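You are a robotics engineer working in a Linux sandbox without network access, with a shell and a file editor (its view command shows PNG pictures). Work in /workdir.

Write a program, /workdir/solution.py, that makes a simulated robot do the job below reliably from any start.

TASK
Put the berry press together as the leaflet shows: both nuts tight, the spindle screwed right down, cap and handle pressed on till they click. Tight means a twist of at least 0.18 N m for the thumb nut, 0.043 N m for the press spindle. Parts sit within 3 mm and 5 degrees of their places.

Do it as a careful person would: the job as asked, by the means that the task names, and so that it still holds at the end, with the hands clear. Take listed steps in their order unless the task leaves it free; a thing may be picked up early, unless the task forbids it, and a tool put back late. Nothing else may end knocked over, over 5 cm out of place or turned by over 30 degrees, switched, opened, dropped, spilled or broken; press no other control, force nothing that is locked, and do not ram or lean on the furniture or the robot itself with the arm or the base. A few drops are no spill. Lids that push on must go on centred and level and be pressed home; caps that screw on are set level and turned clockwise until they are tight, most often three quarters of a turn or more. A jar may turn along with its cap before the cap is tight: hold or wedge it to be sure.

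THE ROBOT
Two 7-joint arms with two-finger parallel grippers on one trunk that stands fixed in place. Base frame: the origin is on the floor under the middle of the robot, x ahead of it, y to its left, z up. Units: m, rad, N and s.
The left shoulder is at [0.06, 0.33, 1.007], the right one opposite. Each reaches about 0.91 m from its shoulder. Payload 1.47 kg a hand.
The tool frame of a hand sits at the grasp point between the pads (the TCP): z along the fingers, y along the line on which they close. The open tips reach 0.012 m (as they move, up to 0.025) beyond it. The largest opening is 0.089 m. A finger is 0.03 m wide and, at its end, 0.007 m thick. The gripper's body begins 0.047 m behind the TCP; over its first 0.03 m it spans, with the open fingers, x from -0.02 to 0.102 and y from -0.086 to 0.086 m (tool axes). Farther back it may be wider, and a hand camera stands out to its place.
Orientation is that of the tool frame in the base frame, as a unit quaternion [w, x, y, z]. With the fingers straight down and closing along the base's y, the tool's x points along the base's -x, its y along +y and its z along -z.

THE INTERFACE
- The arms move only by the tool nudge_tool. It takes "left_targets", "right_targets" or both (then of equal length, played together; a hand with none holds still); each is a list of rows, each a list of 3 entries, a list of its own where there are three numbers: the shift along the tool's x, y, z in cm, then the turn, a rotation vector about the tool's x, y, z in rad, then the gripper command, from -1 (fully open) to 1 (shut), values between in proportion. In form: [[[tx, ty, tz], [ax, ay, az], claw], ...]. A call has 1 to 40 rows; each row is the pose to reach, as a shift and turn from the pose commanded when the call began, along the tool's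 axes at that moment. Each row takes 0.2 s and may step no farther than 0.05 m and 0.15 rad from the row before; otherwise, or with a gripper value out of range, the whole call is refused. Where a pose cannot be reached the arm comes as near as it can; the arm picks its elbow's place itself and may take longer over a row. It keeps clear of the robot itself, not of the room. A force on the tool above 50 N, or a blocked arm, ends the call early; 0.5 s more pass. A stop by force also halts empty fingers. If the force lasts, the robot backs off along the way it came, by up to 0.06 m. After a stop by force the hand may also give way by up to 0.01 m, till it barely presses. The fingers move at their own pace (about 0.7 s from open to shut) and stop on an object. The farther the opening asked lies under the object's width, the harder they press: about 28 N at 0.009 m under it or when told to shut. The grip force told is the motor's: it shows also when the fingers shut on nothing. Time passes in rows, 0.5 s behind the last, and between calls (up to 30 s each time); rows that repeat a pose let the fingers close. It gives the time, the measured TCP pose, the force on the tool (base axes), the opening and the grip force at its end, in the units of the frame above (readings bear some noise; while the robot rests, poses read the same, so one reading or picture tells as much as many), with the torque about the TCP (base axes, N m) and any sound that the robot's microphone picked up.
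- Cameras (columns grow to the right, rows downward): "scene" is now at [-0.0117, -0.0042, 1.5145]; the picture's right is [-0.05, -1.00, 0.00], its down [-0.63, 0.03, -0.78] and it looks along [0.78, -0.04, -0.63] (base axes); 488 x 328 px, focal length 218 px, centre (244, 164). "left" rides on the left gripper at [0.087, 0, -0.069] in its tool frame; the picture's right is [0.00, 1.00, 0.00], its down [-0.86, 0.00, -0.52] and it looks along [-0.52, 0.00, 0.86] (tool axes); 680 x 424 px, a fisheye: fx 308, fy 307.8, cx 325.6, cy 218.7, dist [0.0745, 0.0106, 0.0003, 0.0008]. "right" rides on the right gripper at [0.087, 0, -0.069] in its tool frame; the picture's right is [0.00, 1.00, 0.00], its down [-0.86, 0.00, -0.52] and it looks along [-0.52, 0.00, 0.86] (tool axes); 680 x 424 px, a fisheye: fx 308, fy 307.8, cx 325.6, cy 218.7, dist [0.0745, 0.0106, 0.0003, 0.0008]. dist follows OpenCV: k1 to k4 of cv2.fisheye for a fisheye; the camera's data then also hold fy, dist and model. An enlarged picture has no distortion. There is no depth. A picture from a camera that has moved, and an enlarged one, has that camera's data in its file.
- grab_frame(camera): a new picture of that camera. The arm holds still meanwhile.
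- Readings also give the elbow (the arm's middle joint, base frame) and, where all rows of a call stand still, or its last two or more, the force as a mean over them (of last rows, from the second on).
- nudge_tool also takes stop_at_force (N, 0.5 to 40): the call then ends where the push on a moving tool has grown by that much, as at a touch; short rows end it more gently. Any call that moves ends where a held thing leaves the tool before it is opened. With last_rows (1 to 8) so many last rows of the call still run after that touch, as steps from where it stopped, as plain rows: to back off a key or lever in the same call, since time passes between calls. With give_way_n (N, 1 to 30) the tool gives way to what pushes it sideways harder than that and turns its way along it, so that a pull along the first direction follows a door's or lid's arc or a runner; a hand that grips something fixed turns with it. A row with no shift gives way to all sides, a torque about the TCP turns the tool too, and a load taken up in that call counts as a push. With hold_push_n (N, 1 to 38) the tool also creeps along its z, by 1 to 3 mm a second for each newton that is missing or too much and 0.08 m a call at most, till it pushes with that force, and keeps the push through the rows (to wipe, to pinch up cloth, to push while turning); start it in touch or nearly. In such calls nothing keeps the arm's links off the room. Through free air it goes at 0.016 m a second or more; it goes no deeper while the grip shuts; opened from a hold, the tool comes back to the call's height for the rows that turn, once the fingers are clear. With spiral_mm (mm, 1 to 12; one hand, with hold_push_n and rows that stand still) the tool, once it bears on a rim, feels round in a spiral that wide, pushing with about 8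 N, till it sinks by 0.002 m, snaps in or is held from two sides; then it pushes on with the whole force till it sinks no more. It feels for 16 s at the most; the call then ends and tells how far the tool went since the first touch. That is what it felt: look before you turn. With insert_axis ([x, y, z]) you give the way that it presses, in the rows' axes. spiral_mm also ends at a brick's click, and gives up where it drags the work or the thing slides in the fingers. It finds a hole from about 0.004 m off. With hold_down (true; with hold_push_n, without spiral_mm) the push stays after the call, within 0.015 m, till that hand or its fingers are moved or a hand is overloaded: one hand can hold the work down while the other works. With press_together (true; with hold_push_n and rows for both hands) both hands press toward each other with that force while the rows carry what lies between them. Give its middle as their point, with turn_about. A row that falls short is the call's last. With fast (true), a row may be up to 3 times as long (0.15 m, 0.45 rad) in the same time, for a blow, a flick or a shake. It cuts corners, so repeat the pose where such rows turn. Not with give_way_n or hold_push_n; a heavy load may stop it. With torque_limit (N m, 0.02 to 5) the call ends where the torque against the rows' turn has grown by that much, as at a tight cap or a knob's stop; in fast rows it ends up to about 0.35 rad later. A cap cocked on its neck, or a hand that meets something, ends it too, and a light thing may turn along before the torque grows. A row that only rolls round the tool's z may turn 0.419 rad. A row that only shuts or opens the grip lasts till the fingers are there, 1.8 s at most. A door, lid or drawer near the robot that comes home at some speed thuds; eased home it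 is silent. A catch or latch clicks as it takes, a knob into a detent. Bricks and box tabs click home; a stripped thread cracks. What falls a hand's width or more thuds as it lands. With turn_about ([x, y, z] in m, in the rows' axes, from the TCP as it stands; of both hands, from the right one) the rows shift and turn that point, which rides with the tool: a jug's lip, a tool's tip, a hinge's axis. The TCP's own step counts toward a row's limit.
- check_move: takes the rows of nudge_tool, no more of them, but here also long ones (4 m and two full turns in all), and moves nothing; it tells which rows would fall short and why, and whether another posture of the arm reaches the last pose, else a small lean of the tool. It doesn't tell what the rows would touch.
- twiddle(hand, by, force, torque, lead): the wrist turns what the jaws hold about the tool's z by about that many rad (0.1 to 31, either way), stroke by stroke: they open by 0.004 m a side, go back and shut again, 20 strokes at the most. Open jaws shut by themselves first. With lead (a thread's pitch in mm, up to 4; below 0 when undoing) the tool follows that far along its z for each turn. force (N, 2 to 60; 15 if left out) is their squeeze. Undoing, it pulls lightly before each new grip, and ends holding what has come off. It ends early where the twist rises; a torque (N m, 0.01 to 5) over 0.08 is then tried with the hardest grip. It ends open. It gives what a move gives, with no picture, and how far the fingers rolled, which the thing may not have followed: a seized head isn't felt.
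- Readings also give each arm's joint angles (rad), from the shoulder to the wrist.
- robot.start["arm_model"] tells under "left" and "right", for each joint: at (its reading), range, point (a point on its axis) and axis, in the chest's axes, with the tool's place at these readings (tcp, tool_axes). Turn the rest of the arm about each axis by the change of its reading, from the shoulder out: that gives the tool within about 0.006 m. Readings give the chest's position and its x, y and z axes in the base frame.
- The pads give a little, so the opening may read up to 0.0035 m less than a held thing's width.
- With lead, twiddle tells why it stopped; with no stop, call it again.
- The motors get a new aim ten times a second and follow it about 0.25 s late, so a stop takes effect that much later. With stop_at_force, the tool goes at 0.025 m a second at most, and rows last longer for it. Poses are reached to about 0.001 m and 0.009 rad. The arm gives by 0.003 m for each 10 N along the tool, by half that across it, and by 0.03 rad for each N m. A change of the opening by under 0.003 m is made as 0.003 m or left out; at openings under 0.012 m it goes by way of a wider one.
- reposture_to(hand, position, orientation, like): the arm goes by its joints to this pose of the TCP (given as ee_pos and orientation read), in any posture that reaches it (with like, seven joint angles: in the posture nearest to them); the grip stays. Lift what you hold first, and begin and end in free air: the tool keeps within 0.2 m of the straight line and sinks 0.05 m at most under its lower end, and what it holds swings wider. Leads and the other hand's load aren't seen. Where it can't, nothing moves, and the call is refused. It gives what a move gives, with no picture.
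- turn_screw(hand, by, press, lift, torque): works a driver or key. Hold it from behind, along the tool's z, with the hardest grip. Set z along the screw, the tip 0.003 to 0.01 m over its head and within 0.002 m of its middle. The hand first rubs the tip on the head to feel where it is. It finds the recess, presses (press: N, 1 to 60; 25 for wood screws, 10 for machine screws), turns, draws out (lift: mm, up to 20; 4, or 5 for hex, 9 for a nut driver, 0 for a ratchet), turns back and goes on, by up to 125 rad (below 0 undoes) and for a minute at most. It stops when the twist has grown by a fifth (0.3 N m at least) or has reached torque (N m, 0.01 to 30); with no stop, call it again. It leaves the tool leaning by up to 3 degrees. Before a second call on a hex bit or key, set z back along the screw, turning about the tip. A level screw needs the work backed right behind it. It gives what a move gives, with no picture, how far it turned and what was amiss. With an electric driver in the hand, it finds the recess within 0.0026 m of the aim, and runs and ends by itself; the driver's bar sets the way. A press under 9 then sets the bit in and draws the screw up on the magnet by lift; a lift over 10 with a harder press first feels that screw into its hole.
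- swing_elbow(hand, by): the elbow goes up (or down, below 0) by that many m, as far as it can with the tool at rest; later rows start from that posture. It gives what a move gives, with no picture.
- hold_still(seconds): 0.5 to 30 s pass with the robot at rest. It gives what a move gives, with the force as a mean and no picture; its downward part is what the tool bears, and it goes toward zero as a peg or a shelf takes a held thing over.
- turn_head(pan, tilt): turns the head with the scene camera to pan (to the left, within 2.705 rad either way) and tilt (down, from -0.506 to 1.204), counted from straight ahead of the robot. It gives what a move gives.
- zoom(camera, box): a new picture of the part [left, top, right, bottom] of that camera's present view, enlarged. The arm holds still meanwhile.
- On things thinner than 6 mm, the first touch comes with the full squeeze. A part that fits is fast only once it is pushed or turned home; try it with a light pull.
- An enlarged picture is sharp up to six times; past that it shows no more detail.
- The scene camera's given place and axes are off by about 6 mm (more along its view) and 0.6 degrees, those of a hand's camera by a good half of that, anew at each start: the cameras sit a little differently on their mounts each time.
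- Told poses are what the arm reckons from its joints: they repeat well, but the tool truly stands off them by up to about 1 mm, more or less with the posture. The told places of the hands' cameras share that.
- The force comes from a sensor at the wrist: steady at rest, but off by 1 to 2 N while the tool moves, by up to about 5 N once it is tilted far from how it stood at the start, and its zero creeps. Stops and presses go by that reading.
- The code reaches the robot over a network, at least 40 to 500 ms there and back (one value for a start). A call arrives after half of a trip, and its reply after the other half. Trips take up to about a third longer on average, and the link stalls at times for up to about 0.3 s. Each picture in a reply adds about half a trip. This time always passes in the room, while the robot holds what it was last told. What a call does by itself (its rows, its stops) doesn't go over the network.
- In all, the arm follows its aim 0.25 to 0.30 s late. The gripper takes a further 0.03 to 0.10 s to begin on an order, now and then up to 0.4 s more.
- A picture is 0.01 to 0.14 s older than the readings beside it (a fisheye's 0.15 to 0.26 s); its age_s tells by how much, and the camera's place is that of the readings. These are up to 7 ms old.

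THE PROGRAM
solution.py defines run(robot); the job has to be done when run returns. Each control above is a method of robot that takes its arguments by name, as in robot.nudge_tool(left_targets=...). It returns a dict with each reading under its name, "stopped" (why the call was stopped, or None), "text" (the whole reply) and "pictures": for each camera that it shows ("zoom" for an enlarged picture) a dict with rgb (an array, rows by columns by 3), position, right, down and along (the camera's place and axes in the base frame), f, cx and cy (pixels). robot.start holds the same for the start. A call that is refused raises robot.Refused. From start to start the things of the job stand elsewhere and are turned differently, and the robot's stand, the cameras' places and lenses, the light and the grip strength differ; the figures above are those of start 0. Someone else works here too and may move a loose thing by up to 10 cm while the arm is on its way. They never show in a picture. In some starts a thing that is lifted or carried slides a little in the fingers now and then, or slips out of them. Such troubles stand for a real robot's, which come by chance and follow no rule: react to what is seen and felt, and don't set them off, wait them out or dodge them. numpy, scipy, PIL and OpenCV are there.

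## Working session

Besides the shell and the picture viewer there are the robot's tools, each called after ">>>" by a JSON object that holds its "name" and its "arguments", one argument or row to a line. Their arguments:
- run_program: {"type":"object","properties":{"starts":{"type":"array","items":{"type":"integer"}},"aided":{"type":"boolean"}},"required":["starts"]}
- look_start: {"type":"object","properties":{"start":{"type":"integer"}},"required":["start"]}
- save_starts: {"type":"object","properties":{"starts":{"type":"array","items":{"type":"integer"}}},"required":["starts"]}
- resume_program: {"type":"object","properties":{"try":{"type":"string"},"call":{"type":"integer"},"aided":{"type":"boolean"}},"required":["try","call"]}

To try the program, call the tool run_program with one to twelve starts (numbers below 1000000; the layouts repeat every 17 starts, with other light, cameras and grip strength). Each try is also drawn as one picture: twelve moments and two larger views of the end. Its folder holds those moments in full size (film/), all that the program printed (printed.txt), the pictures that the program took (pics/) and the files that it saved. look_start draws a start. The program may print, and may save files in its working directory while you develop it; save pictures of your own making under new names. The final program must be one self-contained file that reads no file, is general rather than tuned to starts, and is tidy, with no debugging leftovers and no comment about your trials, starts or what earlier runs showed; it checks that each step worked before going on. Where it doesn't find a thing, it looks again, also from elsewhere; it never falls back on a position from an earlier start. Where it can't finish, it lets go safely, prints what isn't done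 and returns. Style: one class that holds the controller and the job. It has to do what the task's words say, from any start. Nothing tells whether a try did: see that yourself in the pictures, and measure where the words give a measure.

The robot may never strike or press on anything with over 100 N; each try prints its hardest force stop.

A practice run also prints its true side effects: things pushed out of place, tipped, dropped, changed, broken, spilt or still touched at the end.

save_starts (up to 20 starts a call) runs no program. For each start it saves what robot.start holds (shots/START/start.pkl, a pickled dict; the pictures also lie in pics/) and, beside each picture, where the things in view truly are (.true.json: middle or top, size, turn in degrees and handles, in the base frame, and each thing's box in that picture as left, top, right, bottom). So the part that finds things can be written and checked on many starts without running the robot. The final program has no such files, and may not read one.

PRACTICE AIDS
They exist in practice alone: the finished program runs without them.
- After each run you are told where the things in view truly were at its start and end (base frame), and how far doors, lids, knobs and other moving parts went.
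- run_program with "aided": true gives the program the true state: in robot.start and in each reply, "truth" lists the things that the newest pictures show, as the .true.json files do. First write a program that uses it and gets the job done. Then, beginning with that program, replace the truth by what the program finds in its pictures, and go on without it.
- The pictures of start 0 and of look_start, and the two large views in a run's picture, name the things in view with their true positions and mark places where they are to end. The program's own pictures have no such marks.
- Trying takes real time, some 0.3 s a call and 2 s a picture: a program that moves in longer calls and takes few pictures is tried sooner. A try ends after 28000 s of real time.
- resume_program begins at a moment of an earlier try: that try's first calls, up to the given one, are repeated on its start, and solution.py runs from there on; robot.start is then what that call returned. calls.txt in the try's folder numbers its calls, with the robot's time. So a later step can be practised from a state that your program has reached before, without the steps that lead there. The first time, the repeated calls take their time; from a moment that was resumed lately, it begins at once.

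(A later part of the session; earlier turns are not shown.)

```bash
cd /workdir; cat dev/p5_robot.py
```

```text
class BerryPress:
    """Drives both arms and puts the berry press together.

    A step that goes wrong raises RuntimeError; the part is then looked for and the step is tried again."""

    def __init__(self, robot):
        self.robot = robot
        self.reading = dict(robot.start)
        self.lens = {hand: {key: robot.start["pictures"][hand][key] for key in ("f", "cx", "cy", "dist")} for hand in SHOULDERS}
        self.gap = {hand: WIDEST for hand in SHOULDERS}
        self.mount = {hand: MOUNT for hand in SHOULDERS}
        self.hand = None        # the hand at work; the other one is parked
        self.load = None        # the part in that hand, and its pose in the tool's frame
        self.span = 0.0         # the opening at which it was gripped
        self.tone = {}          # the table's colour in each camera
        self.table = None       # the height of the table's top
        self.top = None         # its outline
        self.things = {}        # the poses of all that stands on it
        self.hosts = {}         # for a thing that sits in or on another one, that one's name
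        self.lost = {}          # the things that have to be looked for, and where they were last
        self.doubts = {}        # how often in a row a thing was not recognised where it should be
        self.awkward = []       # poses in which a part could not be gripped as needed
        self.posture = {}       # each arm's joint angles when it is parked
        self.sounds = []        # what has been heard

    # ------------------------------------------------------------ moving

    def call(self, control, **arguments):
        reply = getattr(self.robot, control)(**arguments)
        self.reading.update(reply)
        self.sounds.append(reply.get("heard") or "")
        return reply

    def tool(self):
        w, x, y, z = self.reading[self.hand + "_orientation"]
        return pose(self.reading[self.hand + "_ee_pos"], Rotation.from_quat([x, y, z, w]).as_rotvec())

    def force(self):
        return np.array(self.reading[self.hand + "_ft_force"])

    def opening(self):
        return self.reading[self.hand + "_opening"]

    def route(self, ways, step, turn_step=0.14, dwell=1):
        """The tool's poses on straight lines from where it is through the given poses."""
        roll = self.reading[self.hand + "_joint angles"][6] * (1 if self.hand == "left" else -1)
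        here, poses = coordinates(self.hand, self.tool(), roll), []
        for way in ways:
            there = coordinates(self.hand, way)
            change = there - here
            count = int(max(norm(change[:3]) / step, np.hypot(change[3], norm(change[4:])) / turn_step)) + 1
            poses += [upright(c[:3], c[3], c[4:]) for c in np.linspace(here, there, count + 1)[1:]] + [way] * dwell
            here = there
        return poses

    def rows(self, poses):
        claw = float(np.clip(1 - 2 * self.gap[self.hand] / WIDEST, -1, 1))
        rows, turn = [], np.zeros(3)
        for step in inv(self.tool()) @ np.array(poses):
            short = turn_of(step)
            turn = min(short, short - 2 * np.pi * unit(short), key=lambda option: norm(option - turn))
            rows.append([(step[:3, 3] * 100).tolist(), turn.tolist(), claw])
        return {self.hand + "_targets": rows}

    def play(self, poses, **options):
        """Runs the poses as rows; gives the reason for a stop, or None."""
        for first in range(0, len(poses), 40):
            stopped = self.call("nudge_tool", **self.rows(poses[first:first + 40]), **options)["stopped"]
            if self.load and ("left the tool" in (stopped or "") or self.opening() < self.span / 2):
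                name, self.load = self.load[0], None
                self.lost[name] = self.tool()[:3, 3]
                raise RuntimeError(f"the {name} slipped out of the fingers")
            if stopped:
                return stopped
        return None

    def move(self, *ways, step=0.045):
        stopped = self.play(self.route(ways, step))
        if stopped:
            raise RuntimeError(stopped)

    def feel(self, goal, force, step=0.004):
        """Moves toward the goal until something is touched; gives whether it was."""
        stopped = self.play(self.route([goal], step, dwell=0), stop_at_force=force)
        if stopped and "as was asked" not in stopped:
            raise RuntimeError(stopped)
        return bool(stopped)

    def set_fingers(self, gap):
        self.gap[self.hand] = min(gap, WIDEST)
        self.play([self.tool()] * 2)

    def use(self, hand):
        """Parks the hand at work, if it is another one, and goes on with this one."""
        if self.hand not in (None, hand):
            self.park()
        self.hand = hand

    def park(self):
        """Takes the hand to its side of the table, and the arm back to its usual posture."""
        hand = self.hand
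        T = upright(SHOULDERS[hand] * [1, 1.4, 1] + [0.36, 0, 0.09], 0.0)
        stopped = self.play(self.route(self.clear_way(T), 0.045))
        if stopped and self.tool()[2, 3] < 1.0:
            raise RuntimeError(stopped)
        joints = np.array(self.reading[hand + "_joint angles"])
        usual = self.posture.setdefault(hand, joints)
        if not self.load and (stopped or np.abs(joints - usual).max() > 0.6):
            self.call("reposture_to", hand=hand, position=T[:3, 3].tolist(), orientation=[0, 1, 0, 0], like=usual.tolist())

    # ------------------------------------------------------------ keeping clear

    def cloud(self, *without):
        """Points on all the things that stand about, but for those named; the lowest first."""
        points = np.vstack([np.zeros((0, 3))] + [apply(T, surface(kind_of(name))[:, :3])
                                                 for name, T in self.things.items() if name not in without])
        return points[np.argsort(points[:, 2])]

    def carried(self):
        """The solids of the part in the hand, in the tool's frame."""
        return placed(MODELS[kind_of(self.load[0])]["solids"], self.load[1]) if self.load else []

    def clearance(self, hand, T, opening, cloud, carried=()):
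        """The least room between the hand at T (with the solids that it carries) and the cloud or the table."""
        room = np.inf
        for solid in placed([*finger_solids(opening), *HAND_BODY, *carried], T) + [forearm_solid(hand, T)]:
            bottom = lowest(solid)
            near = cloud[bisect.bisect(cloud[:, 2], bottom - 0.03):]
            near = near[(near - solid["T"][:3, 3]) ** 2 @ np.ones(3) < (norm(solid["half"]) + 0.03) ** 2]
            room = min(room, bottom - (self.table or 0) + 2 * MM, distance(near, [solid]).min() if len(near) else room)
        return room

    def spare_room(self, goal):
        """A function that tells, for a pose on the way to the goal, how much more room there is than is needed."""
        hand, start, cloud, carried = self.hand, self.tool(), self.cloud(), self.carried()
        opening = self.opening() if self.load else max(self.opening(), self.gap[hand])
        ends = [(T, max(self.clearance(hand, T, opening, cloud, carried), 0) - 1.5 * MM) for T in (start, goal)]

        def spare(T):
            needs = [room + 0.25 * norm((T - end)[:2, 3]) + 0.03 * norm(turn_of(inv(end) @ T)) for end, room in ends]
            return self.clearance(hand, T, opening, cloud, carried) - min(0.025, *needs)

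        return spare

    def clear_way(self, goal):
        """The corners of the lowest way to the goal that is clear."""
        start, spare, best = self.tool(), self.spare_room(goal), (-np.inf, None)
        for height in np.arange(min(start[2, 3], goal[2, 3]), max(1.17, start[2, 3] + 0.01), 0.035):
            ways = [drawn_in(self.hand, moved(T, UP * (height - T[2, 3]))) for T in (start, goal) if height > T[2, 3] + MM]
            least = np.inf
            for T in self.route(ways + [goal], 0.02, 0.2, dwell=0):
                least = min(least, spare(T))
                if least <= best[0]:
                    break
            else:
                best = least, ways + [goal]
            if best[0] >= 0:
                break
        return best[1]

    def travel(self, goal):
        """Goes to the goal by a clear way; a load is carried low for as long as there is room."""
        climb = (goal - self.tool())[2, 3]
        if self.load and climb > 0.05:
            spare, level = self.spare_room(goal), self.route([moved(goal, -UP * climb)], 0.02, 0.2, dwell=0)
            low = list(itertools.takewhile(lambda T: spare(T) >= 0, level))
            if len(low) > 6:
                self.move(low[-4])
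        self.move(*self.clear_way(goal))

    # ------------------------------------------------------------ looking

    def picture(self, box):
        """An enlarged picture from the working hand's camera."""
        hand = self.hand
        shot = self.call("zoom", camera=hand, box=[int(round(edge)) for edge in box])["pictures"]["zoom"]
        axes = Rotation.from_matrix(np.array([shot["right"], shot["down"], shot["along"]]).T)
        tool, rgb = pose(self.tool()[:3, 3], axes.as_rotvec()) @ inv(pose(turn=turn_of(MOUNT))), np.asarray(shot["rgb"])
        return dict(camera=hand, rgb=rgb, soft=cv2.GaussianBlur(rgb.astype(np.float32), (0, 0), 0.8), f=shot["f"],
                    centre=np.array([shot["cx"], shot["cy"]]) - 0.5, tool=tool, T=tool @ self.mount[hand],
                    fingers=placed(finger_solids(self.opening()), inv(self.mount[hand])),
                    load=placed(self.carried(), inv(self.mount[hand])))

    def look_at(self, points, margin=0.01):
        """An enlarged picture from the working hand that takes in the points."""
        seen, lens = apply(inv(self.tool() @ self.mount[self.hand]), points), self.lens[self.hand]
        angle = np.arctan2(np.hypot(seen[:, 0], seen[:, 1]), seen[:, 2])[:, None]
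        bent = angle * (1 + sum(k * angle ** (2 * n + 2) for n, k in enumerate(lens["dist"])))
        pixels = np.clip(unit(seen[:, :2]) * bent * lens["f"] + [lens["cx"], lens["cy"]], (70, 0), (590, 424))
        middle, size = (pixels.max(0) + pixels.min(0)) / 2, np.ptp(pixels, axis=0).max() / 2
        size = max(size + margin * lens["f"] / np.linalg.norm(seen, axis=1).mean(), 60)
        half = np.minimum(size, np.minimum(middle, (680, 424) - middle).clip(20))
        return self.picture(np.clip([*(middle - half), *(middle + half)], 0, [680, 424, 680, 424]))

    def points_of(self, name):
        return apply(self.things[name], surface(kind_of(name))[:200, :3])

    def covers(self, view, *without):
        """The solids that may hide something in a view, in its camera's frame."""
        solids = view["fingers"] + view["load"]
        for name, T in self.things.items():
            seen_as = inv(view["T"]) @ T
            if name not in without:
                solids += [solid for solid in placed(MODELS[kind_of(name)]["solids"], seen_as) if in_sight(view, solid)]
        return solids

    def prepare(self, view, *without):
        """Sorts the pixels by paint, and marks those that the known things explain."""
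        if "maps" not in view:
            view["maps"] = paint_maps(view, self.tone[view["camera"]])
        view["free"] = np.ones(view["rgb"].shape[:2], np.float32)
        blank(view, self.covers(view, *without))

    def fit(self, name, T, views, reach, lift=1.5 * MM, tilt=1e-4, spin=0.1, without=()):
        """The pose near T at which the thing's edges fit the views, and how much of its outline was found."""
        covers = {id(view): self.covers(view, name, *without) for view in views}
        x, support = align(MODELS[kind_of(name)], views, lambda x, view: inv(view["T"]) @ moved(T, x[:3], x[3:]),
                           [reach, reach, lift, tilt, tilt, spin], reach, lambda view: covers[id(view)])
        return moved(T, x[:3], x[3:]), support

    def family(self, name):
        """A thing and all that sits in or on it."""
        return [name] + [member for part, host in self.hosts.items() if host == name for member in self.family(part)]

    def note(self, name, T):
        """Takes a thing's new pose; what sits in or on it goes along."""
        change = T @ inv(self.things.setdefault(name, T))
        self.things.update({member: change @ self.things[member] for member in self.family(name)})

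    def forget(self, name):
        self.hosts.pop(name, None)
        return self.things.pop(name, None)

    def vacant(self, name, host, seats):
        """The poses of those seats that no other part of the kind has taken."""
        others = [T for other, T in self.things.items() if other != name and kind_of(other) == kind_of(name)]
        poses = [self.things[host] @ seat for seat in seats] if host in self.things else []
        return [T for T in poses if all(norm((T - other)[:3, 3]) > 0.025 for other in others)]

    def best_fit(self, name, guessed, without, lift=2 * MM):
        """The best of some pairs of a guessed pose and a view, once fitted: its merit from 0 to 1, and its pose."""
        kind, best = kind_of(name), (0.0, None)
        reach = max(4 * MM, 0.09 * np.abs(surface(kind)[:, :2]).max())
        for T, view in guessed:
            for _ in range(2):
                T, support = self.fit(name, T, [view], reach, lift, without=without)
            best = max(best, (support * likeness(kind, view, T)[0], T), key=lambda guess: guess[0])
        return best

    def search(self, name, views, rests, without=(), table=None):
        """The best place for the thing on the table that one of the views shows: its merit and its pose."""
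        found = []
        for view in views:
            self.prepare(view, name, *without)
            for rest, period in rests:
                found += [(*guess, view) for guess in guesses(kind_of(name), rest, period, view, table or self.table)[:3]]
        found.sort(key=lambda guess: -guess[0])
        return self.best_fit(name, [guess[1:] for guess in found[:6 + 2 * len(rests)]], without, 0.012 if table else 2 * MM)

    def spot(self, name, views, least, every_way=False):
        """Searches the views for a loose part, on the table or where it may sit; notes it if it is found."""
        kind = kind_of(name)
        options = [(*self.search(name, views, RESTS[kind] if every_way else RESTS[kind][:1]), None)]
        for host, seats, _ in [places[kind] for places in ((STANDS, SEATS) if every_way else (STANDS,)) if kind in places]:
            for view in views:
                self.prepare(view, name, *self.family(self.hosts.get(host, host)))
            merit, T = self.best_fit(name, itertools.product(self.vacant(name, host, seats), views), ())
            options.append((1.4 * merit, T, host))
        merit, T, host = max(options, key=lambda option: option[0])
        log('    spot', name, ['%.2f' % option[0] for option in options], T is not None and show(T))
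        if merit > least:
            self.things[name] = T
            if host:
                self.hosts[name] = host

    def spot_stand(self, name, views):
        """Searches the views for the rack or the block, which may have been moved with what stands in them."""
        members = self.family(name)
        shape = "full rack" if name == "rack" and (len(members) > 5 or name not in self.things) else name
        merit, T = self.search(shape, views, RESTS[shape], members)
        log('    spot stand', name, '%.2f' % merit, T is not None and show(T))
        if merit > 0.35:
            before = self.things.get(name, T)
            self.note(name, min(turned(T, RESTS[shape][0][1]), key=lambda option: norm(option - before)))
        return merit > 0.35

    # ------------------------------------------------------------ getting to know the table

    def overview(self, hand, x, y):
        """A picture from high over this point of the table."""
        self.use(hand)
        if not self.load:
            self.gap[hand] = WIDEST
        self.travel(drawn_in(hand, upright((x, y, 1.09), 0.0, (0.45, 0))))
        return self.picture((121, 0, 531, 290))

    def sweep(self, x):
        """Pictures of the whole table, from a row of points at that distance."""
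        views = []
        for hand, side in ("left", 1), ("right", -1):
            views += [self.overview(hand, x, side * y) for y in (0.42, 0.12)]
            self.tone.setdefault(hand, table_tone(views[-2:]))
        return views

    def find_pan(self, views):
        """The bowl gives the pan's middle; the posts give its turn, and the spout which way round it is."""
        members = self.family("pan")
        for height in [self.table] if self.table else [0.74, 0.71, 0.77, 0.68, 0.80]:
            merit, bowl = self.search("bowl", views, [(EYE, 0)], members, height)
            if merit > 0.15:
                view = min(views, key=lambda view: norm(project(view, apply(inv(view["T"]), bowl[:3, 3])) - view["centre"]))
                fits = [self.fit("pan", bowl @ at(degrees=degrees), [view], 6 * MM, 0.01, 0.004, without=members)
                        for degrees in range(0, 180, 5)]
                T, support = max(fits, key=lambda fit: fit[1])
                if support > (0.6 if len(members) < 4 else 0.4):
                    spout = [sum(likeness("spout", view, turn)[0] for view in views) for turn in turned(T, 180)]
                    self.note("pan", turned(T, 180)[np.argmax(spout)])
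                    self.table = self.table or T[2, 3]
                    return True
        return False

    def find_leaflet(self, views):
        """The leaflet stands in the way of the arms and shows pictures of the parts, so it has to be known."""
        for view in views:
            self.prepare(view, "leaflet")
        shifts, found = np.mgrid[-0.3:0.3:0.012, -0.4:0.4:0.012, 0:1].reshape(3, -1).T, []
        for yaw in np.arange(-0.7, 0.7, 0.05):
            T = flat(0.85, 0, self.table, yaw)
            scores = sum(likeness("leaflet", view, T, shifts) for view in views)
            found.append((scores.max(), moved(T, shifts[scores.argmax()])))
        fits = [self.fit("leaflet", T, views, 0.025) for _, T in sorted(found, key=lambda guess: -guess[0])[:4]]
        self.things["leaflet"] = self.fit("leaflet", max(fits, key=lambda fit: fit[1])[0], views, 0.008)[0]

    def find_top(self, views):
        spots = np.mgrid[0.2:1.1:0.01, -0.9:0.9:0.01, 0:1].T[0] + UP * self.table
        bare = np.zeros(spots.shape[:2], bool)
        for view in views:
            where = project(view, apply(inv(view["T"]), spots)).astype(np.float32)
            bare |= cv2.remap(cv2.blur(view["maps"]["table"], (9, 9)), where, None, cv2.INTER_NEAREST) > 0.9
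        pieces, _ = ndimage.label(bare)
        self.top = spatial.ConvexHull(spots[pieces == np.bincount(pieces[bare]).argmax(), :2]).equations

    def inside_top(self, points):
        """How far inside the table's edge each point lies."""
        return -(np.asarray(points)[..., :2] @ self.top[:, :2].T + self.top[:, 2]).max(-1)

    def find_things(self, views):
        """Finds what is still missing, the surest matches first; gives whether all is known now."""
        if "rack" not in self.things and self.spot_stand("rack", views):
            self.things.update(zip(STAVES, (self.things["rack"] @ slot for slot in RACK_SLOTS)))
            self.hosts.update(dict.fromkeys(STAVES, "rack"))
        if "block" not in self.things:
            self.spot_stand("block", views)
        parts = ["yoke", "hoop", "ram", "cap", "handle", *NUTS, "sieve", "spindle"]
        for least, name in itertools.product((0.45, 0.3), parts):
            if name not in self.things:
                self.spot(name, views, least)
        return all(name in self.things for name in ["rack", "block", *parts])

    def survey(self):
        """Finds the table and all things on it, from further viewpoints where need be; gives the pictures."""
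        self.use("right")
        self.park()
        views = []
        for x in 0.56, 0.46, 0.66:
            latest = self.sweep(x)
            views += latest
            if "pan" not in self.things and self.find_pan(latest):
                self.find_top(latest)
                self.find_leaflet(latest[1::2])
            if "pan" in self.things and self.find_things(latest):
                break
        if "pan" not in self.things or "rack" not in self.things:
            raise RuntimeError("the pan and the rack were not both found")
        return views
```

```bash
cd /workdir; cat dev/p6_job.py
```

```text
    def room_at(self, points, *without, avoid=()):
        """How far, seen from above, each point lies from all things and from the table's edge."""
        taken = spatial.cKDTree(np.vstack([self.cloud(*without), *avoid])[:, :2])
        return np.minimum(taken.query(points[..., :2], distance_upper_bound=0.1)[0], self.inside_top(points))

    def touch_table(self):
        """Feels the table's height with the fingertips, at a free spot near the pan."""
        hand, cloud = self.hand, self.cloud()
        spots = np.mgrid[0.3:0.8:0.02, -0.6:0.6:0.02, 0:1].reshape(3, -1).T + UP * self.table
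        spots = spots[self.room_at(spots) > 0.045]
        poses = np.array([upright(spot + UP * (fingertip(0) + 0.018), bearing(hand, spot)) for spot in spots])
        costs = strain(hand, poses, 0, self.table) + np.linalg.norm(spots - self.things["pan"][:3, 3], axis=1)
        for T in poses[np.argsort(costs)[:np.isfinite(costs).sum()]]:
            if self.clearance(hand, T, 0, cloud) > 0.019:
                self.gap[hand] = 0
                self.travel(T)
                if self.feel(moved(T, -UP * 0.035), 2.5, step=0.002):
                    self.table = self.tool()[2, 3] - fingertip(0)
                    self.move(moved(T, UP * 0.02))
                    return
        raise RuntimeError("the table was not felt")

    def calibrate(self, hand):
        """Finds how the camera sits on the hand, from pictures of the pan with the wrist rolled four ways."""
        self.use(hand)
        self.touch_table()
        self.gap[hand], views, pan = WIDEST, [], self.things["pan"]
        above = drawn_in(hand, upright(pan[:3, 3] + UP * 0.28, 0), 0.95)[:3, 3]
        for roll in -2.2, -0.75, 0.75, 2.2:
            self.travel(upright(above, bearing(hand, above) + roll))
            views.append(self.look_at(apply(pan, ring(115, FLOOR)[:, :3]), 0.02))
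        pan, mount = flat(*pan[:2, 3], self.table, yaw_of(pan)), self.mount[hand]
        for reach in 9 * MM, 4 * MM, 2 * MM, 1.5 * MM:
            def poses(x):
                return moved(mount, x[:3], x[3:6]), moved(pan, (*x[6:8], 0), x[8:])

            def seen_as(x, view):
                camera, thing = poses(x)
                return inv(view["tool"] @ camera) @ thing

            x, support = align(MODELS["pan"], views, seen_as, [0.004] * 3 + [0.007] * 3 + [0.01, 0.01, 0.003, 0.003, 0.03],
                               reach, lambda view: view["fingers"])
            mount, pan = poses(x)
        if support < 0.6:
            raise RuntimeError(f"the {hand} camera could not be calibrated")
        self.mount[hand], self.things["pan"] = mount, flat(*pan[:2, 3], self.table, yaw_of(pan))

    def refine(self, views):
        """Fits all things anew to older views, now that the cameras' places are known."""
        for view in views:
            view["T"] = view["tool"] @ self.mount[view["camera"]]
        for name in [name for name in self.things if name != "pan" and name not in self.hosts]:
            shape, T = "full rack" if name == "rack" else name, resting(kind_of(name), self.things[name], self.table)
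            for reach in 8 * MM, 3 * MM:
                T, _ = self.fit(shape, T, views, reach, lift=0.5 * MM, without=self.family(name))
            self.note(name, T)

    # ------------------------------------------------------------ keeping track of things

    def locate(self, name, reach=4 * MM):
        """Looks closely at a thing and brings its pose up to date; gives False if it had to be searched for."""
        kind, known = kind_of(name), self.things[name]
        view = self.look_at(self.points_of(name), reach + 0.008)
        lift = 1.5 * MM if name in ("pan", "yoke", "hoop") else 0.3 * MM
        tilt = 0.04 if name == "spindle" and name in self.hosts else 0.004
        if name != "pan" and name not in self.hosts and norm(resting(kind, known, self.table) - known) < 6 * MM:
            known, tilt = resting(kind, known, self.table), 1e-4
        shifts = [0 * UP] + [heading(k * np.pi / 3) * share * reach for share in (0.6, 1.7) for k in range(6)]
        best = 0.0, None
        for shift, degrees in itertools.product(shifts, (0, 20, -20) if kind == "nut" else (0,)):
            T = self.fit(name, moved(known @ at(degrees=degrees), shift), [view], reach, lift, tilt)[0]
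            T, support = self.fit(name, T, [view], 1.5 * MM, lift, tilt)
            best = max(best, (support - 5 * norm(shift), T), key=lambda fit: fit[0])
            if best[0] > 0.72:
                break
        log('    locate', name, '%.2f' % best[0])
        doubts = self.doubts.pop(name, 0)
        if best[0] > 0.42 - 0.07 * min(doubts, 2):
            self.note(name, best[1])
            return True
        self.lost[name], self.doubts[name] = known[:3, 3], doubts + 1
        self.look_for(name)
        return False

    def look_for(self, name):
        """Searches for a lost thing, near where it was and then all over the table."""
        x, y, _ = self.lost[name]
        hand = self.hand if self.load else "left" if y > 0 else "right"
        spots = [(hand, x - 0.08, y), (hand, x, y + 0.08), (hand, x - 0.14, y - 0.08)]
        if not self.load:
            spots += [(hand, x, side * y) for hand, side in (("left", 1), ("right", -1))
                      for x, y in ((0.56, 0.42), (0.56, 0.12), (0.42, 0.27), (0.68, 0.2))]
        for number, spot in enumerate(spots):
            views = [self.overview(*spot)]
            if number < 3:
                views.append(self.look_at(ring(130, 0, flat(x, y, self.table))[:, :3]))
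            if self.find_one(name, views):
                del self.lost[name]
                return
        raise RuntimeError(f"the {name} was not found")

    def find_one(self, name, views):
        if name == "pan":
            return self.find_pan(views)
        if name in ("rack", "block"):
            return self.spot_stand(name, views)
        self.forget(name)
        if kind_of(name) in STANDS:
            self.spot_stand(STANDS[kind_of(name)][0], views)
        self.spot(name, views, 0.28, every_way=True)
        return name in self.things

    def check_load(self, held):
        """Looks whether the part still sits in the fingers as it was gripped, and allows for a slide or a swing."""
        name, camera, down = self.load[0], inv(self.mount[self.hand]), -self.tool()[2, :3]
        pivot = at(z=17) @ pose(turn=(0, np.arctan2(down[0], down[2]), 0))
        view = self.look_at(apply(self.tool() @ held, surface(kind_of(name))[:200, :3]), 0.018)
        covers = self.covers(dict(view, load=[]))

        def slid(x):
            return pivot @ pose(x[:3], x[3:]) @ inv(pivot) @ held

        def fitted(slide, swung, freedom, penalty):
            """Only the numbers that have the freedom are taken over; the others take up the grip's small errors."""
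            x, spread = np.array([0, 0, slide, 0, swung, 0]), np.maximum(freedom, [0.3 * MM] * 3 + [0.005] * 3)
            for reach in max(1.5 * MM, 1.5 * freedom[2]), 1.5 * MM:
                step, support = align(MODELS[kind_of(name)], [view], lambda step, _: camera @ slid(x + step), spread, reach,
                                      lambda _: covers)
                x = x + step
            log('    load', penalty, rel(pose(x[:3], x[3:])), '%.2f' % support)
            return support - penalty, slid(x * (np.array(freedom) > 0))

        fits = [fitted(0, 0, [0] * 6, 0)]
        if fits[0][0] < 0.8:
            fits += [fitted(slide * MM, 0, [0, 0, 2 * MM, 0, 0, 0], 0.08) for slide in (3, 6, 10)]
        if max(fit[0] for fit in fits) < 0.45:
            fits += [fitted(slide * MM, swung, [MM, 0, 3 * MM, 0, 0.1, 0], 0.22)
                     for slide in (0, 7) for swung in (-0.4, -0.2, -0.07, 0.07, 0.2, 0.4)]
        self.load = name, max(fits, key=lambda fit: fit[0])[1]

    # ------------------------------------------------------------ taking and setting down

    def reaches(self, hand, ways):
        """Asks the robot whether the hand gets through these poses."""
        self.use(hand)
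        try:
            reply = self.call("check_move", **self.rows(self.route(ways, 0.3, 0.7, dwell=0)[:40]))
        except self.robot.Refused:
            return False
        return "short" not in reply["text"]

    def fits_in(self, hand, T, opening, cloud):
        """Whether the open hand has room at T and on its way there."""
        ways = T, backed(T, 0.03), drawn_in(hand, backed(T, 0.06), 0.985)
        return all(self.clearance(hand, way, opening, cloud) > 2.5 * MM for way in ways)

    def plans(self, name, goals, final, rise):
        """Ways to take a part to one of the goals in one grip, the easiest first."""
        kind, cloud = kind_of(name), self.cloud(name)
        starts, options, found = turned(self.things[name], SYMMETRY[kind]), [], []
        if kind == "stave":
            starts = np.vstack([starts, starts @ at(z=95) @ UPSIDE_DOWN])
        for hand, (grip, width, cost) in itertools.product(SHOULDERS, grips(kind, final)):
            taking = strain(hand, starts @ grip, width + ROOM, self.table)
            if taking.min() < np.inf:
                setting = strain(hand, goals @ grip, width + ROOM, self.table, rise) + np.linspace(0, 0.3, len(goals)) * (not final)
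                cost += 0.1 * (hand != self.hand)
                options.append((cost + taking.min() + setting.min(), cost, hand, grip, width, taking, setting))

        def easiest(poses, costs):
            for index in np.argsort(costs)[:min(np.isfinite(costs).sum(), 14)]:
                if self.fits_in(hand, poses[index] @ grip, width + ROOM, cloud):
                    return poses[index], costs[index]
            return None, np.inf

        for least, cost, hand, grip, width, taking, setting in sorted(options, key=lambda option: option[0])[:400]:
            found.sort(key=lambda plan: plan[0])
            while found and found[0][0] <= least:
                yield found.pop(0)[1:]
            if least < np.inf:
                start, taken = easiest(starts, taking)
                goal, set_down = easiest(goals, setting) if start is not None else (None, np.inf)
                if goal is not None:
                    found.append((cost + taken + set_down, hand, start, grip, width, goal))
        yield from (plan[1:] for plan in sorted(found, key=lambda plan: plan[0]))

    def take(self, name, goals, final, depth=0.0):
        """Grips a part in a way that suits one of the goals; gives that goal, or None if no grip does."""
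        for hand, start, grip, width, goal in itertools.islice(self.plans(name, goals, final, depth + 0.02), 12):
            over = [drawn_in(hand, moved(T @ grip, UP * 0.1)) for T in (start, goal)]
            if self.reaches(hand, [over[0], start @ grip, *over, moved(goal @ grip, UP * (depth + 0.005)), goal @ grip]):
                self.things[name] = start
                self.grip(name, grip, width)
                return goal
        return None

    def grip(self, name, grip, width):
        self.gap[self.hand], planned = width + ROOM, self.things[name] @ grip
        self.travel(drawn_in(self.hand, backed(planned, 0.06), 0.985))
        if not self.locate(name):
            raise RuntimeError(f"the {name} has been moved")
        found = self.things[name] @ grip
        T = moved(planned, (found - planned)[:3, 3], (0, 0, yaw_of(found @ inv(planned))))
        self.move(backed(T, 0.03), step=0.02)
        self.feel(T, 5, step=0.005)
        if norm(self.tool()[:3, 3] - T[:3, 3]) > 2.5 * MM:
            raise RuntimeError(f"the fingers did not get to the {name}")
        self.set_fingers(0)
        if not max(width - 4.5 * MM, 1.5 * MM) < self.opening() < width + 3 * MM:
            self.set_fingers(width + ROOM)
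            raise RuntimeError(f"the fingers did not close on the {name}")
        self.load, self.span = (name, moved(inv(grip), (inv(self.tool()) @ T)[:3, 3] * [1, 0, 1])), self.opening()
        self.forget(name)

    def lift(self, height):
        if self.feel(drawn_in(self.hand, moved(self.tool(), UP * height), 0.995), 18, step=0.005):
            raise RuntimeError(f"the {self.load[0]} is stuck")

    def let_go(self, host=None):
        name, held = self.load
        self.things[name], self.load = self.tool() @ held, None
        if host:
            self.hosts[name] = host
        self.set_fingers(self.span + ROOM + 2 * MM)
        self.move(drawn_in(self.hand, backed(self.tool(), 0.05), 0.99), step=0.02)

    def lower_into(self, host, seat, depth):
        """Lowers the part in the hand to its seat, a pose in the host's frame, feeling round for it if it catches."""
        name, held = self.load

        def tool_for(rise):
            return moved(self.things[host] @ seat @ inv(self.load[1]), UP * rise)

        def seated(force):
            touched = self.feel(tool_for(-0.008 - 0.0005 * force), force, step=0.002)
            log('OFF', self.load[0], touched, rel(inv(self.things[host] @ seat) @ self.tool() @ self.load[1]))
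            return (self.tool() - tool_for(0))[2, 3] < np.clip(0.4 * depth, 3.5 * MM, 8 * MM)

        for attempt in range(4):
            self.travel(drawn_in(self.hand, tool_for(depth + 0.018), 0.99))
            self.check_load(held)
            if not self.locate(host):
                continue
            self.move(tool_for(depth + 0.013), tool_for(depth + 0.007), step=0.01)
            if norm((self.tool() - tool_for(0))[:2, 3]) > 3 * MM:
                break
            if seated(4) or seated(8):
                return
            if attempt:
                self.play([self.tool()] * 3, hold_push_n=7, spiral_mm=2 + attempt, insert_axis=(-self.tool()[2, :3]).tolist())
                if seated(5):
                    return
            self.lift((tool_for(depth + 0.015) - self.tool())[2, 3])
        raise RuntimeError(f"the {name} did not go into its place")

    def deliver(self, goal, host, depth):
        """Sets the part in the hand down at the goal, on the table or in a host; one that may roll is looked at again."""
        name, held = self.load
        if host:
            self.lower_into(host, inv(self.things[host]) @ goal, depth)
        else:
            self.travel(moved(goal @ inv(held), UP * 0.03))
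            self.check_load(held)
            self.move(moved(goal @ inv(self.load[1]), UP * 0.01), step=0.01)
            self.feel(moved(goal @ inv(self.load[1]), -UP * 0.012), 3, step=0.002)
        self.let_go(host)
        self.things[name] = moved(goal, (self.things[name] - goal)[:3, 3] * [1, 1, 0])
        if self.tool()[2, 2] > -0.9:
            self.park()
        if abs(goal[2, 2]) < 0.99:
            self.lost[name] = goal[:3, 3]
            self.look_for(name)

    def places_for(self, name, rest, period, avoid=()):
        """Poses in which the part can lie on the table that way with room around it, and that room."""
        rest = resting(kind_of(name), moved(rest, -rest[:3, 3]), self.table)
        turns = [flat(yaw=yaw) @ rest for yaw in np.radians(range(0, period or 1, 30))]
        spots = np.mgrid[0.3:0.8:0.025, -0.55:0.55:0.025, 0:1].reshape(3, -1).T
        points = np.array([apply(T, surface(kind_of(name))[:50, :3]) for T in turns])
        rooms = self.room_at(points[:, None] + spots[:, None], name, avoid=avoid).min(-1)
        return [(moved(turns[turn], spots[spot]), min(rooms[turn, spot], 0.06)) for turn, spot in np.argwhere(rooms > 0.02)]

    def carry(self, name, places, host=None, depth=0.0):
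        """Carries a part to one of the places, in whatever grip; gives whether there was one."""
        goals = [goal for T in places for goal in alike(kind_of(name), T)]
        goal = self.take(name, np.array(goals), False, depth) if goals else None
        if goal is not None:
            self.lift(0.04)
            self.deliver(goal, host, depth)
        return goal is not None

    def handiest(self, name, places, goals, final):
        """Those of the places (pairs of pose and room) from which one grip takes the part to a goal, the best first."""
        kind = kind_of(name)
        places = [(T, room) for T, room in places
                  if all(norm((T - other)[:3, 3]) + 0.05 * norm((T - other)[:3, 2]) > 0.04 for other in self.awkward)]
        if not places or not len(goals):
            return []
        poses, costs = np.array([alike(kind, T) for T, _ in places]), np.inf
        goals = np.vstack([alike(kind, T) for T in goals])
        for hand, (grip, width, cost) in itertools.product(SHOULDERS, grips(kind, final)):
            cost += strain(hand, goals @ grip, width + ROOM, self.table, 0.02).min()
            if cost < np.inf:
                costs = np.minimum(costs, cost + strain(hand, poses.reshape(-1, 4, 4) @ grip, width + ROOM, self.table))
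        costs = np.broadcast_to(costs, poses[..., 0, 0].size).reshape(len(places), -1).min(1) - [10 * room for _, room in places]
        return [places[index][0] for index in np.argsort(costs)[:min(np.isfinite(costs).sum(), 150)]]

    def stage(self, name, goals):
        """Moves a part one step nearer to where a hand can take it in a grip that suits the goals.

        Best is a hole that holds it upright, then upright on the table; else it is laid so that it can be stood up."""
        kind, onward = kind_of(name), []
        self.awkward.append(self.things[name])
        for host, seats, depth in dict(stave=[STANDS["stave"]], spindle=[SEATS["spindle"], STANDS["spindle"]]).get(kind, []):
            places = self.handiest(name, [(T, 0) for T in self.vacant(name, host, seats)], goals, True)
            if self.carry(name, places, host, depth * MM):
                return
            onward += places
        for rest, period in sorted(RESTS[kind], key=lambda rest: -rest[0][2, 2]):
            final = rest[2, 2] > 0.99
            places = self.handiest(name, self.places_for(name, rest, period), goals if final else onward, final)
            if self.carry(name, places):
                return
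            onward += places[::10]
        raise RuntimeError(f"no grip was found on the {name}")

    def put_away(self):
        """Sets the part in the hand down again, in its stand or on a free part of the table."""
        (name, held), cloud = self.load, self.cloud()
        host, seats, depth = STANDS.get(kind_of(name), (None, [], 0))
        options = [(0.0, T, host, depth * MM) for T in self.vacant(name, host, seats)]
        for number, (rest, period) in enumerate(RESTS[kind_of(name)]):
            options += [(1 + number - 10 * room + norm((T - self.tool())[:2, 3]), T, None, 0)
                        for T, room in self.places_for(name, rest, period)]
        options = sorted(options, key=lambda option: option[0])
        for _, T, host, depth in options:
            goals = turned(T, SYMMETRY[kind_of(name)] or 30)
            costs = strain(self.hand, goals @ inv(held), self.span + ROOM, self.table)
            if costs.min() < np.inf and self.fits_in(self.hand, goals[costs.argmin()] @ inv(held), self.span + ROOM, cloud):
                return self.deliver(goals[costs.argmin()], host, depth)
        raise RuntimeError(f"there is no room to set the {name} down")

    # ------------------------------------------------------------ bringing the pan within reach

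    def shortfall(self, pan):
        """By how much the arms are too short for the work on a pan that stands there."""
        def lack(hand, place):
            return max(stretch(hand, upright((pan @ place)[:3, 3], 0)) - 0.965, 0) * (UPPER_ARM + FOREARM)

        staves = max(lack("left", at(degrees=45 * k) @ at(SLOT, 0, 215)) for k in range(8))
        nuts = sum(min(lack(hand, at(side * POST, 0, 260)) for hand in SHOULDERS) for side in (1, -1))
        return staves + nuts + lack("right", at(z=305))

    def wall_grips(self):
        """For each way that the pan can be pulled, a hand and its pose with the fingers astride a slot's outer wall."""
        pan, cloud, found = self.things["pan"], self.cloud(), []
        cloud = cloud[cloud[:, 2] > pan[2, 3] + 0.08]
        for slot in SLOTS:
            poses = turned(pan @ slot @ at(7.4, 0, 3, 90), 180) @ DOWN @ at(z=-25)
            options = [(cost, hand, T) for hand in SHOULDERS for cost, T in zip(strain(hand, poses, ROOM, self.table), poses)]
            for cost, hand, T in sorted(options, key=lambda option: option[0]):
                if cost < np.inf and self.clearance(hand, T, ROOM, cloud) > 3 * MM:
                    found.append((yaw_of(pan @ slot), cost, hand, T))
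                    break
        return found

    def best_pull(self):
        """The straight pull that does most good: the hand, its grip, the shift, and the loose parts in the way."""
        pan, best = self.things["pan"], None
        trees = {name: spatial.cKDTree(apply(T, surface(kind_of(name))[:, :3])[:, :2]) for name, T in self.things.items()
                 if name != "pan" and name not in self.hosts}
        body, feet = self.points_of("pan")[:, :2], apply(pan, ring(110, 0, count=12)[:, :3])
        body = np.vstack([body, apply(pan, ring(116, 0, count=8, arc=(-22.5, 337.5))[:, :3])[:, :2]])
        rims, now = self.wall_grips(), {name: tree.query(body)[0].min() for name, tree in trees.items()}

        for way in np.radians(range(0, 360, 6)):
            near = [(abs(wrap(way - rim[0])) * 2 + 0.3 * rim[1], *rim[2:]) for rim in rims if abs(wrap(way - rim[0])) < 0.4]
            blocking = set()
            for length in np.arange(0.01, 0.25, 0.01) if near else ():
                effort, hand, grip = min(near, key=lambda rim: rim[0])
                shift = heading(way) * length
                ahead = np.vstack([body, apply(grip, [(x, y, 0) for x in (-0.015, 0.015) for y in (-0.014, 0.014)])[:, :2]])
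                rooms = {name: tree.query(ahead + shift[:2])[0].min() for name, tree in trees.items()}
                blocking |= {name for name in rooms if rooms[name] < min(0.018, now[name] - MM)}
                if blocking & {"rack", "block", "leaflet"} or self.inside_top(feet + shift).min() < 0.02:
                    break
                crowding = sum(max(0.045 - rooms[name], 0) for name in rooms if name not in blocking)
                cost = 60 * self.shortfall(moved(pan, shift)) + 0.3 * effort + length + 0.4 * len(blocking) + 8 * crowding
                if cost < (best[0] if best else 60 * self.shortfall(pan)):
                    best = cost, hand, grip, shift, set(blocking)
        return best and best[1:]

    def pull_pan(self, hand, grip, shift):
        self.use(hand)
        self.gap[hand], grip = 0.008, inv(self.things["pan"]) @ grip
        self.travel(drawn_in(hand, backed(self.things["pan"] @ grip, 0.07)))
        if not self.locate("pan"):
            raise RuntimeError("the pan has been moved")
        T = self.things["pan"] @ grip
        self.move(backed(T, 0.025), step=0.02)
        self.feel(T, 5)
        self.set_fingers(0)
        start = self.tool()
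        self.move(moved(start, unit(shift) * 0.01), step=0.004)
        give = moved(start, unit(shift) * 0.01)[:3, 3] - self.tool()[:3, 3]
        try:
            self.move(moved(start, unit(shift) * 0.01), moved(start, shift), step=0.006)
        finally:
            self.move(moved(self.tool(), -give), step=0.004)
            self.note("pan", moved(self.things["pan"], (self.tool() - start)[:3, 3] * [1, 1, 0]))
            self.set_fingers(0.008)
            self.move(backed(self.tool(), 0.07), step=0.02)
        self.locate("pan", 8 * MM)

    def bring_pan_near(self):
        for _ in range(3):
            pull = self.best_pull()
            if not pull:
                return
            hand, grip, shift, blocking = pull
            way = [self.points_of("pan") + share * shift for share in (0.5, 1, 1.3)]
            for name in blocking:
                places = self.places_for(name, self.things[name], SYMMETRY[kind_of(name)], way)
                places.sort(key=lambda place: norm((place[0] - self.things[name])[:3, 3]) - 8 * place[1])
                if not self.carry(name, [T for T, _ in places[:20]]):
                    raise RuntimeError(f"the {name} could not be moved out of the pan's way")
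            self.pull_pan(hand, grip, shift)
```

```bash
cd /workdir; cat dev/p7_steps.py; cat dev/harness.py dev/e11.py tools/build.py tools/ed.py tools/sl.sh
```

```text
    # ------------------------------------------------------------ the steps of the leaflet

    def insert(self, name):
        """Fetches a part and lowers it to a free seat, unless it is there, and keeps hold of it; gives the seat's pose."""
        host, seats, depth = SEATS[kind_of(name)]
        for _ in range(5):
            there, free = self.in_place(name), self.vacant(name, host, seats)
            if there:
                nearest = min(free, key=lambda T: norm((T - self.things[name])[:2, 3]))
                free = [moved(nearest, UP * (self.things[name] - nearest)[2, 3])]
            goals = np.vstack([turned(T, SYMMETRY[kind_of(name)]) for T in free])
            goal = self.take(name, goals, True, 0 if there else depth * MM)
            if goal is not None:
                seat = inv(self.things[host]) @ goal
                if there:
                    self.move(moved(self.tool(), (goal - self.tool())[:3, 3] * [1, 1, 0]), step=0.002)
                else:
                    self.lift(0.04)
                    self.lower_into(host, seat, depth * MM)
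                return self.things[host] @ seat
            if there:
                break
            self.stage(name, free)
        raise RuntimeError(f"no grip on the {name} suits its place")

    def confirm(self, name, seat):
        """Looks whether a part that has been let go sits in its seat."""
        self.things[name] = seat
        view = self.look_at(self.points_of(name), 0.012)
        T, support = self.fit(name, seat, [view], 3 * MM, lift=2 * MM, tilt=0.02)
        log('CONFIRM', name, rel(inv(seat) @ T), '%.2f' % support)
        if support < 0.25 or norm((T - seat)[:3, 3]) > 4 * MM:
            self.lost[name] = self.forget(name)[:3, 3]
            raise RuntimeError(f"the {name} is not in its place")

    def in_place(self, name):
        return self.hosts.get(name) == SEATS[kind_of(name)][0]

    def put_in(self, name):
        if not self.in_place(name):
            seat = self.insert(name)
            self.let_go(SEATS[kind_of(name)][0])
            self.confirm(name, seat)

    def put_stave_in(self):
        """Puts in the nearest of the staves that are left."""
        self.put_in(min(STAVES, key=lambda name: (self.in_place(name), norm(self.things[name][:3, 3] - SHOULDERS["left"]))))

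    def touch_top(self, name):
        """Sets the shut fingertips on the middle of a part's top; gives the height of that in the pan."""
        top = self.things[name][:3, 3] + UP * (surface(kind_of(name))[:, 2].max() + fingertip(0))
        hand = min(SHOULDERS, key=lambda hand: max(stretch(hand, upright(top, 0)), 0.98) + 0.001 * (hand != self.hand))
        self.use(hand)
        self.gap[hand], T = 0, upright(top, bearing(hand, top))
        self.travel(moved(T, UP * 0.02))
        self.move(moved(T, UP * 0.009), step=0.01)
        if not self.feel(moved(T, -UP * 0.012), 3, step=0.002):
            self.lost[name] = self.forget(name)[:3, 3]
            raise RuntimeError(f"the {name} is not in its place")
        return self.tool()[2, 3] - fingertip(0) - self.things["pan"][2, 3]

    def press_on(self, name):
        """Puts a part on and presses it straight down, ever harder, until it clicks."""
        if not self.in_place(name):
            self.sounds = []
            self.put_in(name)
        log('TOP', name, '%.1f' % (1000 * self.touch_top(name)))
        rest, pushed = self.force(), np.zeros(3)
        for _ in range(16):
            force = self.force() - rest
            if force[2] > 41 or "snap" in self.sounds and force[2] > 12:
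                break
            step = np.clip(force * 0.5 * MM, -2 * MM, 2 * MM) * [1, 1, 0] - UP * 2.5 * MM
            pushed += step
            self.move(moved(self.tool(), step))
        self.move(moved(self.tool(), -pushed), moved(self.tool(), UP * 0.02 - pushed), step=0.005)
        log('TOP', name, '%.1f' % (1000 * self.touch_top(name)), [sound for sound in self.sounds if sound])
        self.move(moved(self.tool(), UP * 0.02), step=0.01)
        if "snap" not in self.sounds:
            raise RuntimeError(f"the {name} did not click")

    def screw_on(self, name):
        """Sets a screw on its thread and turns it until it is tight and right down."""
        (host, _, _), (lead, torque, height) = SEATS[kind_of(name)], THREADS[kind_of(name)]
        self.things[name], self.hosts[name], self.load = self.insert(name), host, None
        for _ in range(6):
            stopped = self.call("twiddle", hand=self.hand, by=25, lead=lead, force=15, torque=torque)["stopped"]
            if stopped:
                break
        self.gap[self.hand] = self.opening()
        self.move(drawn_in(self.hand, backed(self.tool(), 0.05), 0.99), step=0.02)
        self.things[name][2, 3] = self.things["pan"][2, 3] + height * MM
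        view = self.look_at(self.points_of(name), 0.012)
        T, support = self.fit(name, self.things[name], [view], 4 * MM, lift=4 * MM, spin=0.5)
        log('CONFIRM', name, rel(inv(self.things[name]) @ T), '%.2f' % support)
        rise = self.touch_top(name) - surface(kind_of(name))[:, 2].max() - height * MM
        log('RISE', name, '%.1f' % (rise * 1000), stopped)
        self.things[name][2, 3] += rise
        self.move(moved(self.tool(), UP * 0.02), step=0.01)
        if rise > 3 * MM or "twist" not in (stopped or ""):
            raise RuntimeError(f"the {name} is not screwed down tight")

    def get_ready(self):
        views = self.survey()
        self.calibrate("right")
        self.calibrate("left")
        self.refine(views)
        self.lost = {name: self.things["pan"][:3, 3] for name in [*NUTS, *SEATS, "block"]
                     if name not in self.things and name not in ("stave", "nut")}

    def steps(self):
        yield "look over the table", self.get_ready
        yield "bring the pan within reach", self.bring_pan_near
        yield "put the sieve in", functools.partial(self.put_in, "sieve")
        for name in STAVES:
            yield f"put {name} in", self.put_stave_in
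        for step, name in ((self.put_in, "hoop"), (self.put_in, "ram"), (self.press_on, "cap"), (self.put_in, "yoke"),
                           (self.screw_on, "nut 1"), (self.screw_on, "nut 2"), (self.screw_on, "spindle"), (self.press_on, "handle")):
            yield f"{step.__name__.replace('_', f' the {name} ')}", functools.partial(step, name)

    # ------------------------------------------------------------ seeing it through

    def recover(self):
        """After a mishap: gets the hand clear and empty, and finds what is lost."""
        if self.load:
            self.feel(drawn_in(self.hand, moved(self.tool(), UP * 0.03), 0.99), 18)
            self.put_away()
        elif self.tool()[2, 3] < 1.05:
            self.set_fingers(max(self.gap[self.hand], self.opening() + 4 * MM))
            self.feel(drawn_in(self.hand, backed(self.tool(), 0.04), 0.99), 12)

    def persist(self, step):
        """Does a step, and tries again after a mishap; gives whether it got done."""
        for attempt in range(8):
            try:
                if attempt:
                    self.recover()
                for name in list(self.lost):
                    self.look_for(name)
                step()
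                return True
            except (RuntimeError, self.robot.Refused) as trouble:
                print(f"Trouble: {trouble}"[:160])
        return False

    def run(self):
        steps = self.steps()
        for words, step in steps:
            if not self.persist(step):
                print("Not done:", ", ".join([words] + [words for words, _ in steps]))
                self.persist(self.recover)
                break
        else:
            print("The berry press is together.")
        self.persist(self.park)


# ======== development harness
import json, pickle, time, traceback, base64, zlib
np.set_printoptions(precision=4, suppress=True, linewidth=200)
LOG = open('log.txt', 'a')
def log(*a):
    _print(*a, file=LOG, flush=True)
def show(T):
    return '[%.1f %.1f %.1f yaw %.1f tilt %.1f]' % (*(T[:3, 3] * 1000), np.degrees(yaw_of(T)), np.degrees(np.arccos(np.clip(T[2, 2], -1, 1))))
def rel(T):
    return '[%.2f %.2f %.2f | %.2f %.2f %.2f]' % (*(T[:3, 3] * 1000), *np.degrees(turn_of(T)))
COUNT = dict(calls=0, zooms=0)
_call, _picture = BerryPress.call, BerryPress.picture
def call(self, control, **k):
    t = time.time(); r = _call(self, control, **k); COUNT['calls'] += 1
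    if control == 'check_move':
        log('  #%d check' % COUNT['calls'], r['text'][:200])
    elif control != 'zoom':
        hs = [h for h in SHOULDERS if h + '_targets' in k or k.get('hand') == h]
        for h in hs or ['right']:
            log('  #%d t=%.0f %s %s n=%d %s pos %s F %s M %s op %.1f q %s%s' % (COUNT['calls'], r.get('t', -1), control, h, len(k.get(h + '_targets', [])), {a: b for a, b in k.items() if 'targets' not in a and a != 'hand'} or '',
                np.round(np.array(r[h + '_ee_pos']) * 1000, 1).tolist(), r[h + '_ft_force'], r[h + '_torque'], r[h + '_opening'] * 1000, ' '.join('%.1f' % q for q in r[h + '_joint angles']), ' STOP ' + r['stopped'].split('; the commanded')[0].replace('the force on the tool changed by as much as was asked', 'asked').replace('stopped in ', '') if r['stopped'] else ''))
        extra = {a: b for a, b in r.items() if not a.startswith(('left_', 'right_', 'chest', 'head', 'left joints', 'right joints', 'stopped in')) and a not in ('t', 'text', 'stopped', 'pictures', 'truth')}
        if extra: log('     extra', extra)
    return r
def picture(self, box):
    v = _picture(self, box); camera = self.hand; v['id'] = COUNT['zooms']; COUNT['zooms'] += 1
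    with open('views.pkl', 'ab') as f: pickle.dump(dict({k: x for k, x in v.items() if k in ('camera', 'f', 'T', 'centre', 'tool', 'fingers', 'load', 'id')}, state={k: x for k, x in self.__dict__.items() if k not in ('robot', 'reading')}, opening=self.opening()), f)
    log('  #%d picture %d %s f=%.0f' % (COUNT['calls'], v['id'], camera, v['f']))
    return v
BerryPress.call, BerryPress.picture = call, picture
def checkpoint(self, label):
    state = {k: v for k, v in self.__dict__.items() if k not in ('robot', 'reading')}
    state['reading'] = {k: v for k, v in self.reading.items() if k not in ('pictures', 'truth')}
    pickle.dump((state, dict(COUNT)), open('cp_%d.pkl' % COUNT['calls'], 'wb'))
    log('CHECKPOINT', COUNT['calls'], label, 't=%.0f' % self.reading.get('t', 0), 'cpu %.0f' % time.process_time())
def restore(robot):
    if 'STATE' not in globals():
        return BerryPress(robot)
    b = BerryPress.__new__(BerryPress); b.doubts, b.awkward, b.posture = {}, [], {}; state, count = pickle.loads(zlib.decompress(base64.b64decode(STATE)))
    b.__dict__.update(state); b.robot = robot; COUNT.update(count)
    return b
_fit = BerryPress.fit
def traced(name, fmt=None):
    old = getattr(BerryPress, name, None)
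    if old is None: return
    def new(self, *a, **k):
        t = time.process_time(); log('>', name, *[x for x in a if isinstance(x, (str, int, float, bool))])
        before = dict(self.things); held = self.load
        try:
            r = old(self, *a, **k)
        except Exception as e:
            log('<', name, 'FAILED', repr(e)); raise
        notes = ['%s %s d %s' % (n, show(T), rel(moved(T @ inv(moved(before[n], -before[n][:3, 3])), -before[n][:3, 3])) if n in before else '') for n, T in self.things.items()
                 if (n not in before or not np.allclose(before[n], T)) and (n not in self.hosts or n in [x for x in a if isinstance(x, str)] or n not in before)]
        if self.load and (not held or not np.allclose(held[1], self.load[1])): notes.append('held ' + rel(self.load[1]) + (' d ' + rel(inv(held[1]) @ self.load[1]) if held else ''))
        log('<', name, 'cpu %.1f' % (time.process_time() - t), r if isinstance(r, (str, int, float, bool)) else '', '; '.join(notes) if fmt != 'quiet' else '')
        return r
    setattr(BerryPress, name, new)
for _n in 'survey calibrate refine locate check_load take let_go pull_pan stage lower_into look_for put_away recover'.split(): traced(_n)
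def fit(self, name, *a, **k):
    T, s = _fit(self, name, *a, **k)
    if getattr(self, 'verbose', False): log('    fit', name, show(T), '%.2f' % s)
    return T, s
BerryPress.fit = fit
_print = print
def print(*a):
    _print(*a); log('PRINT', *a)
def run(robot):
    b = restore(robot); b.verbose = False
    done = getattr(b, 'done', 0)
    try:
        for k, (words, step) in enumerate(b.steps()):
            if k < done: continue
            log('=====', words)
            ok = b.persist(step)
            if not ok:
                print('GAVE UP at', words); break
            b.done = k + 1; checkpoint(b, words)
        else: print('ALL DONE')
        b.lost = {}; b.persist(b.park)
    except Exception:
        print(traceback.format_exc()[-600:]); log(traceback.format_exc())
    print('t %.0f calls %d cpu %.0f' % (b.reading['t'], COUNT['calls'], time.process_time()))
import sys,glob,base64,zlib
src=''.join(open(p).read() for p in sorted(glob.glob('/workdir/dev/p[0-9]*.py')))
if sys.argv[1]=='final':
    src+='\n\ndef run(robot):\n    BerryPress(robot).run()\n'
else:
    src+=open('/workdir/dev/harness.py').read()
    if len(sys.argv)>2: src+='STATE = %r\n'%base64.b64encode(zlib.compress(open(f'/workdir/runs/{sys.argv[2]}/cp_{sys.argv[3]}.pkl','rb').read())).decode()
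    src+=open('/workdir/dev/'+sys.argv[1]+'.py').read()
compile(src,'solution.py','exec'); open('/workdir/solution.py','w').write(src); print(len(src.splitlines()),'lines')
def sub(path,old,new):
    s=open(path).read(); assert s.count(old)==1,(path,s.count(old),old[:60]); open(path,'w').write(s.replace(old,new))
def between(path,a,b,new):
    s=open(path).read(); i=s.index(a); j=s.index(b,i) if b else len(s); open(path,'w').write(s[:i]+new+s[j:])
P1,P2,P3,P4,P5,P6,P7,H=['/workdir/dev/'+n for n in('p1_geom.py','p2_parts.py','p3_find.py','p4_hand.py','p5_robot.py','p6_job.py','p7_steps.py','harness.py')]
#!/bin/bash
# short log: sl.sh RUN FROM_PATTERN NLINES [all]
awk -v p="$2" '$0~p{f=1} f' /workdir/runs/$1/log.txt | grep -v "^> \| check \|^< check_load\|^< lower_into\|^< recover" | sed 's/ M \[[^]]*\]//; s/ q [-0-9. ]*/ /; s/nudge_tool //; s/cpu [0-9.]* //; s/stop_at_force/sf/' | ( [ -n "$4" ] && cat || grep -v "^  #[0-9]* t=[0-9]* [lr][a-z]* n=[0-9]*  pos" ) | cut -c1-190 | head -$3
```

```bash
cd /workdir; python3 tools/build.py e11
```

```text
1790 lines
```

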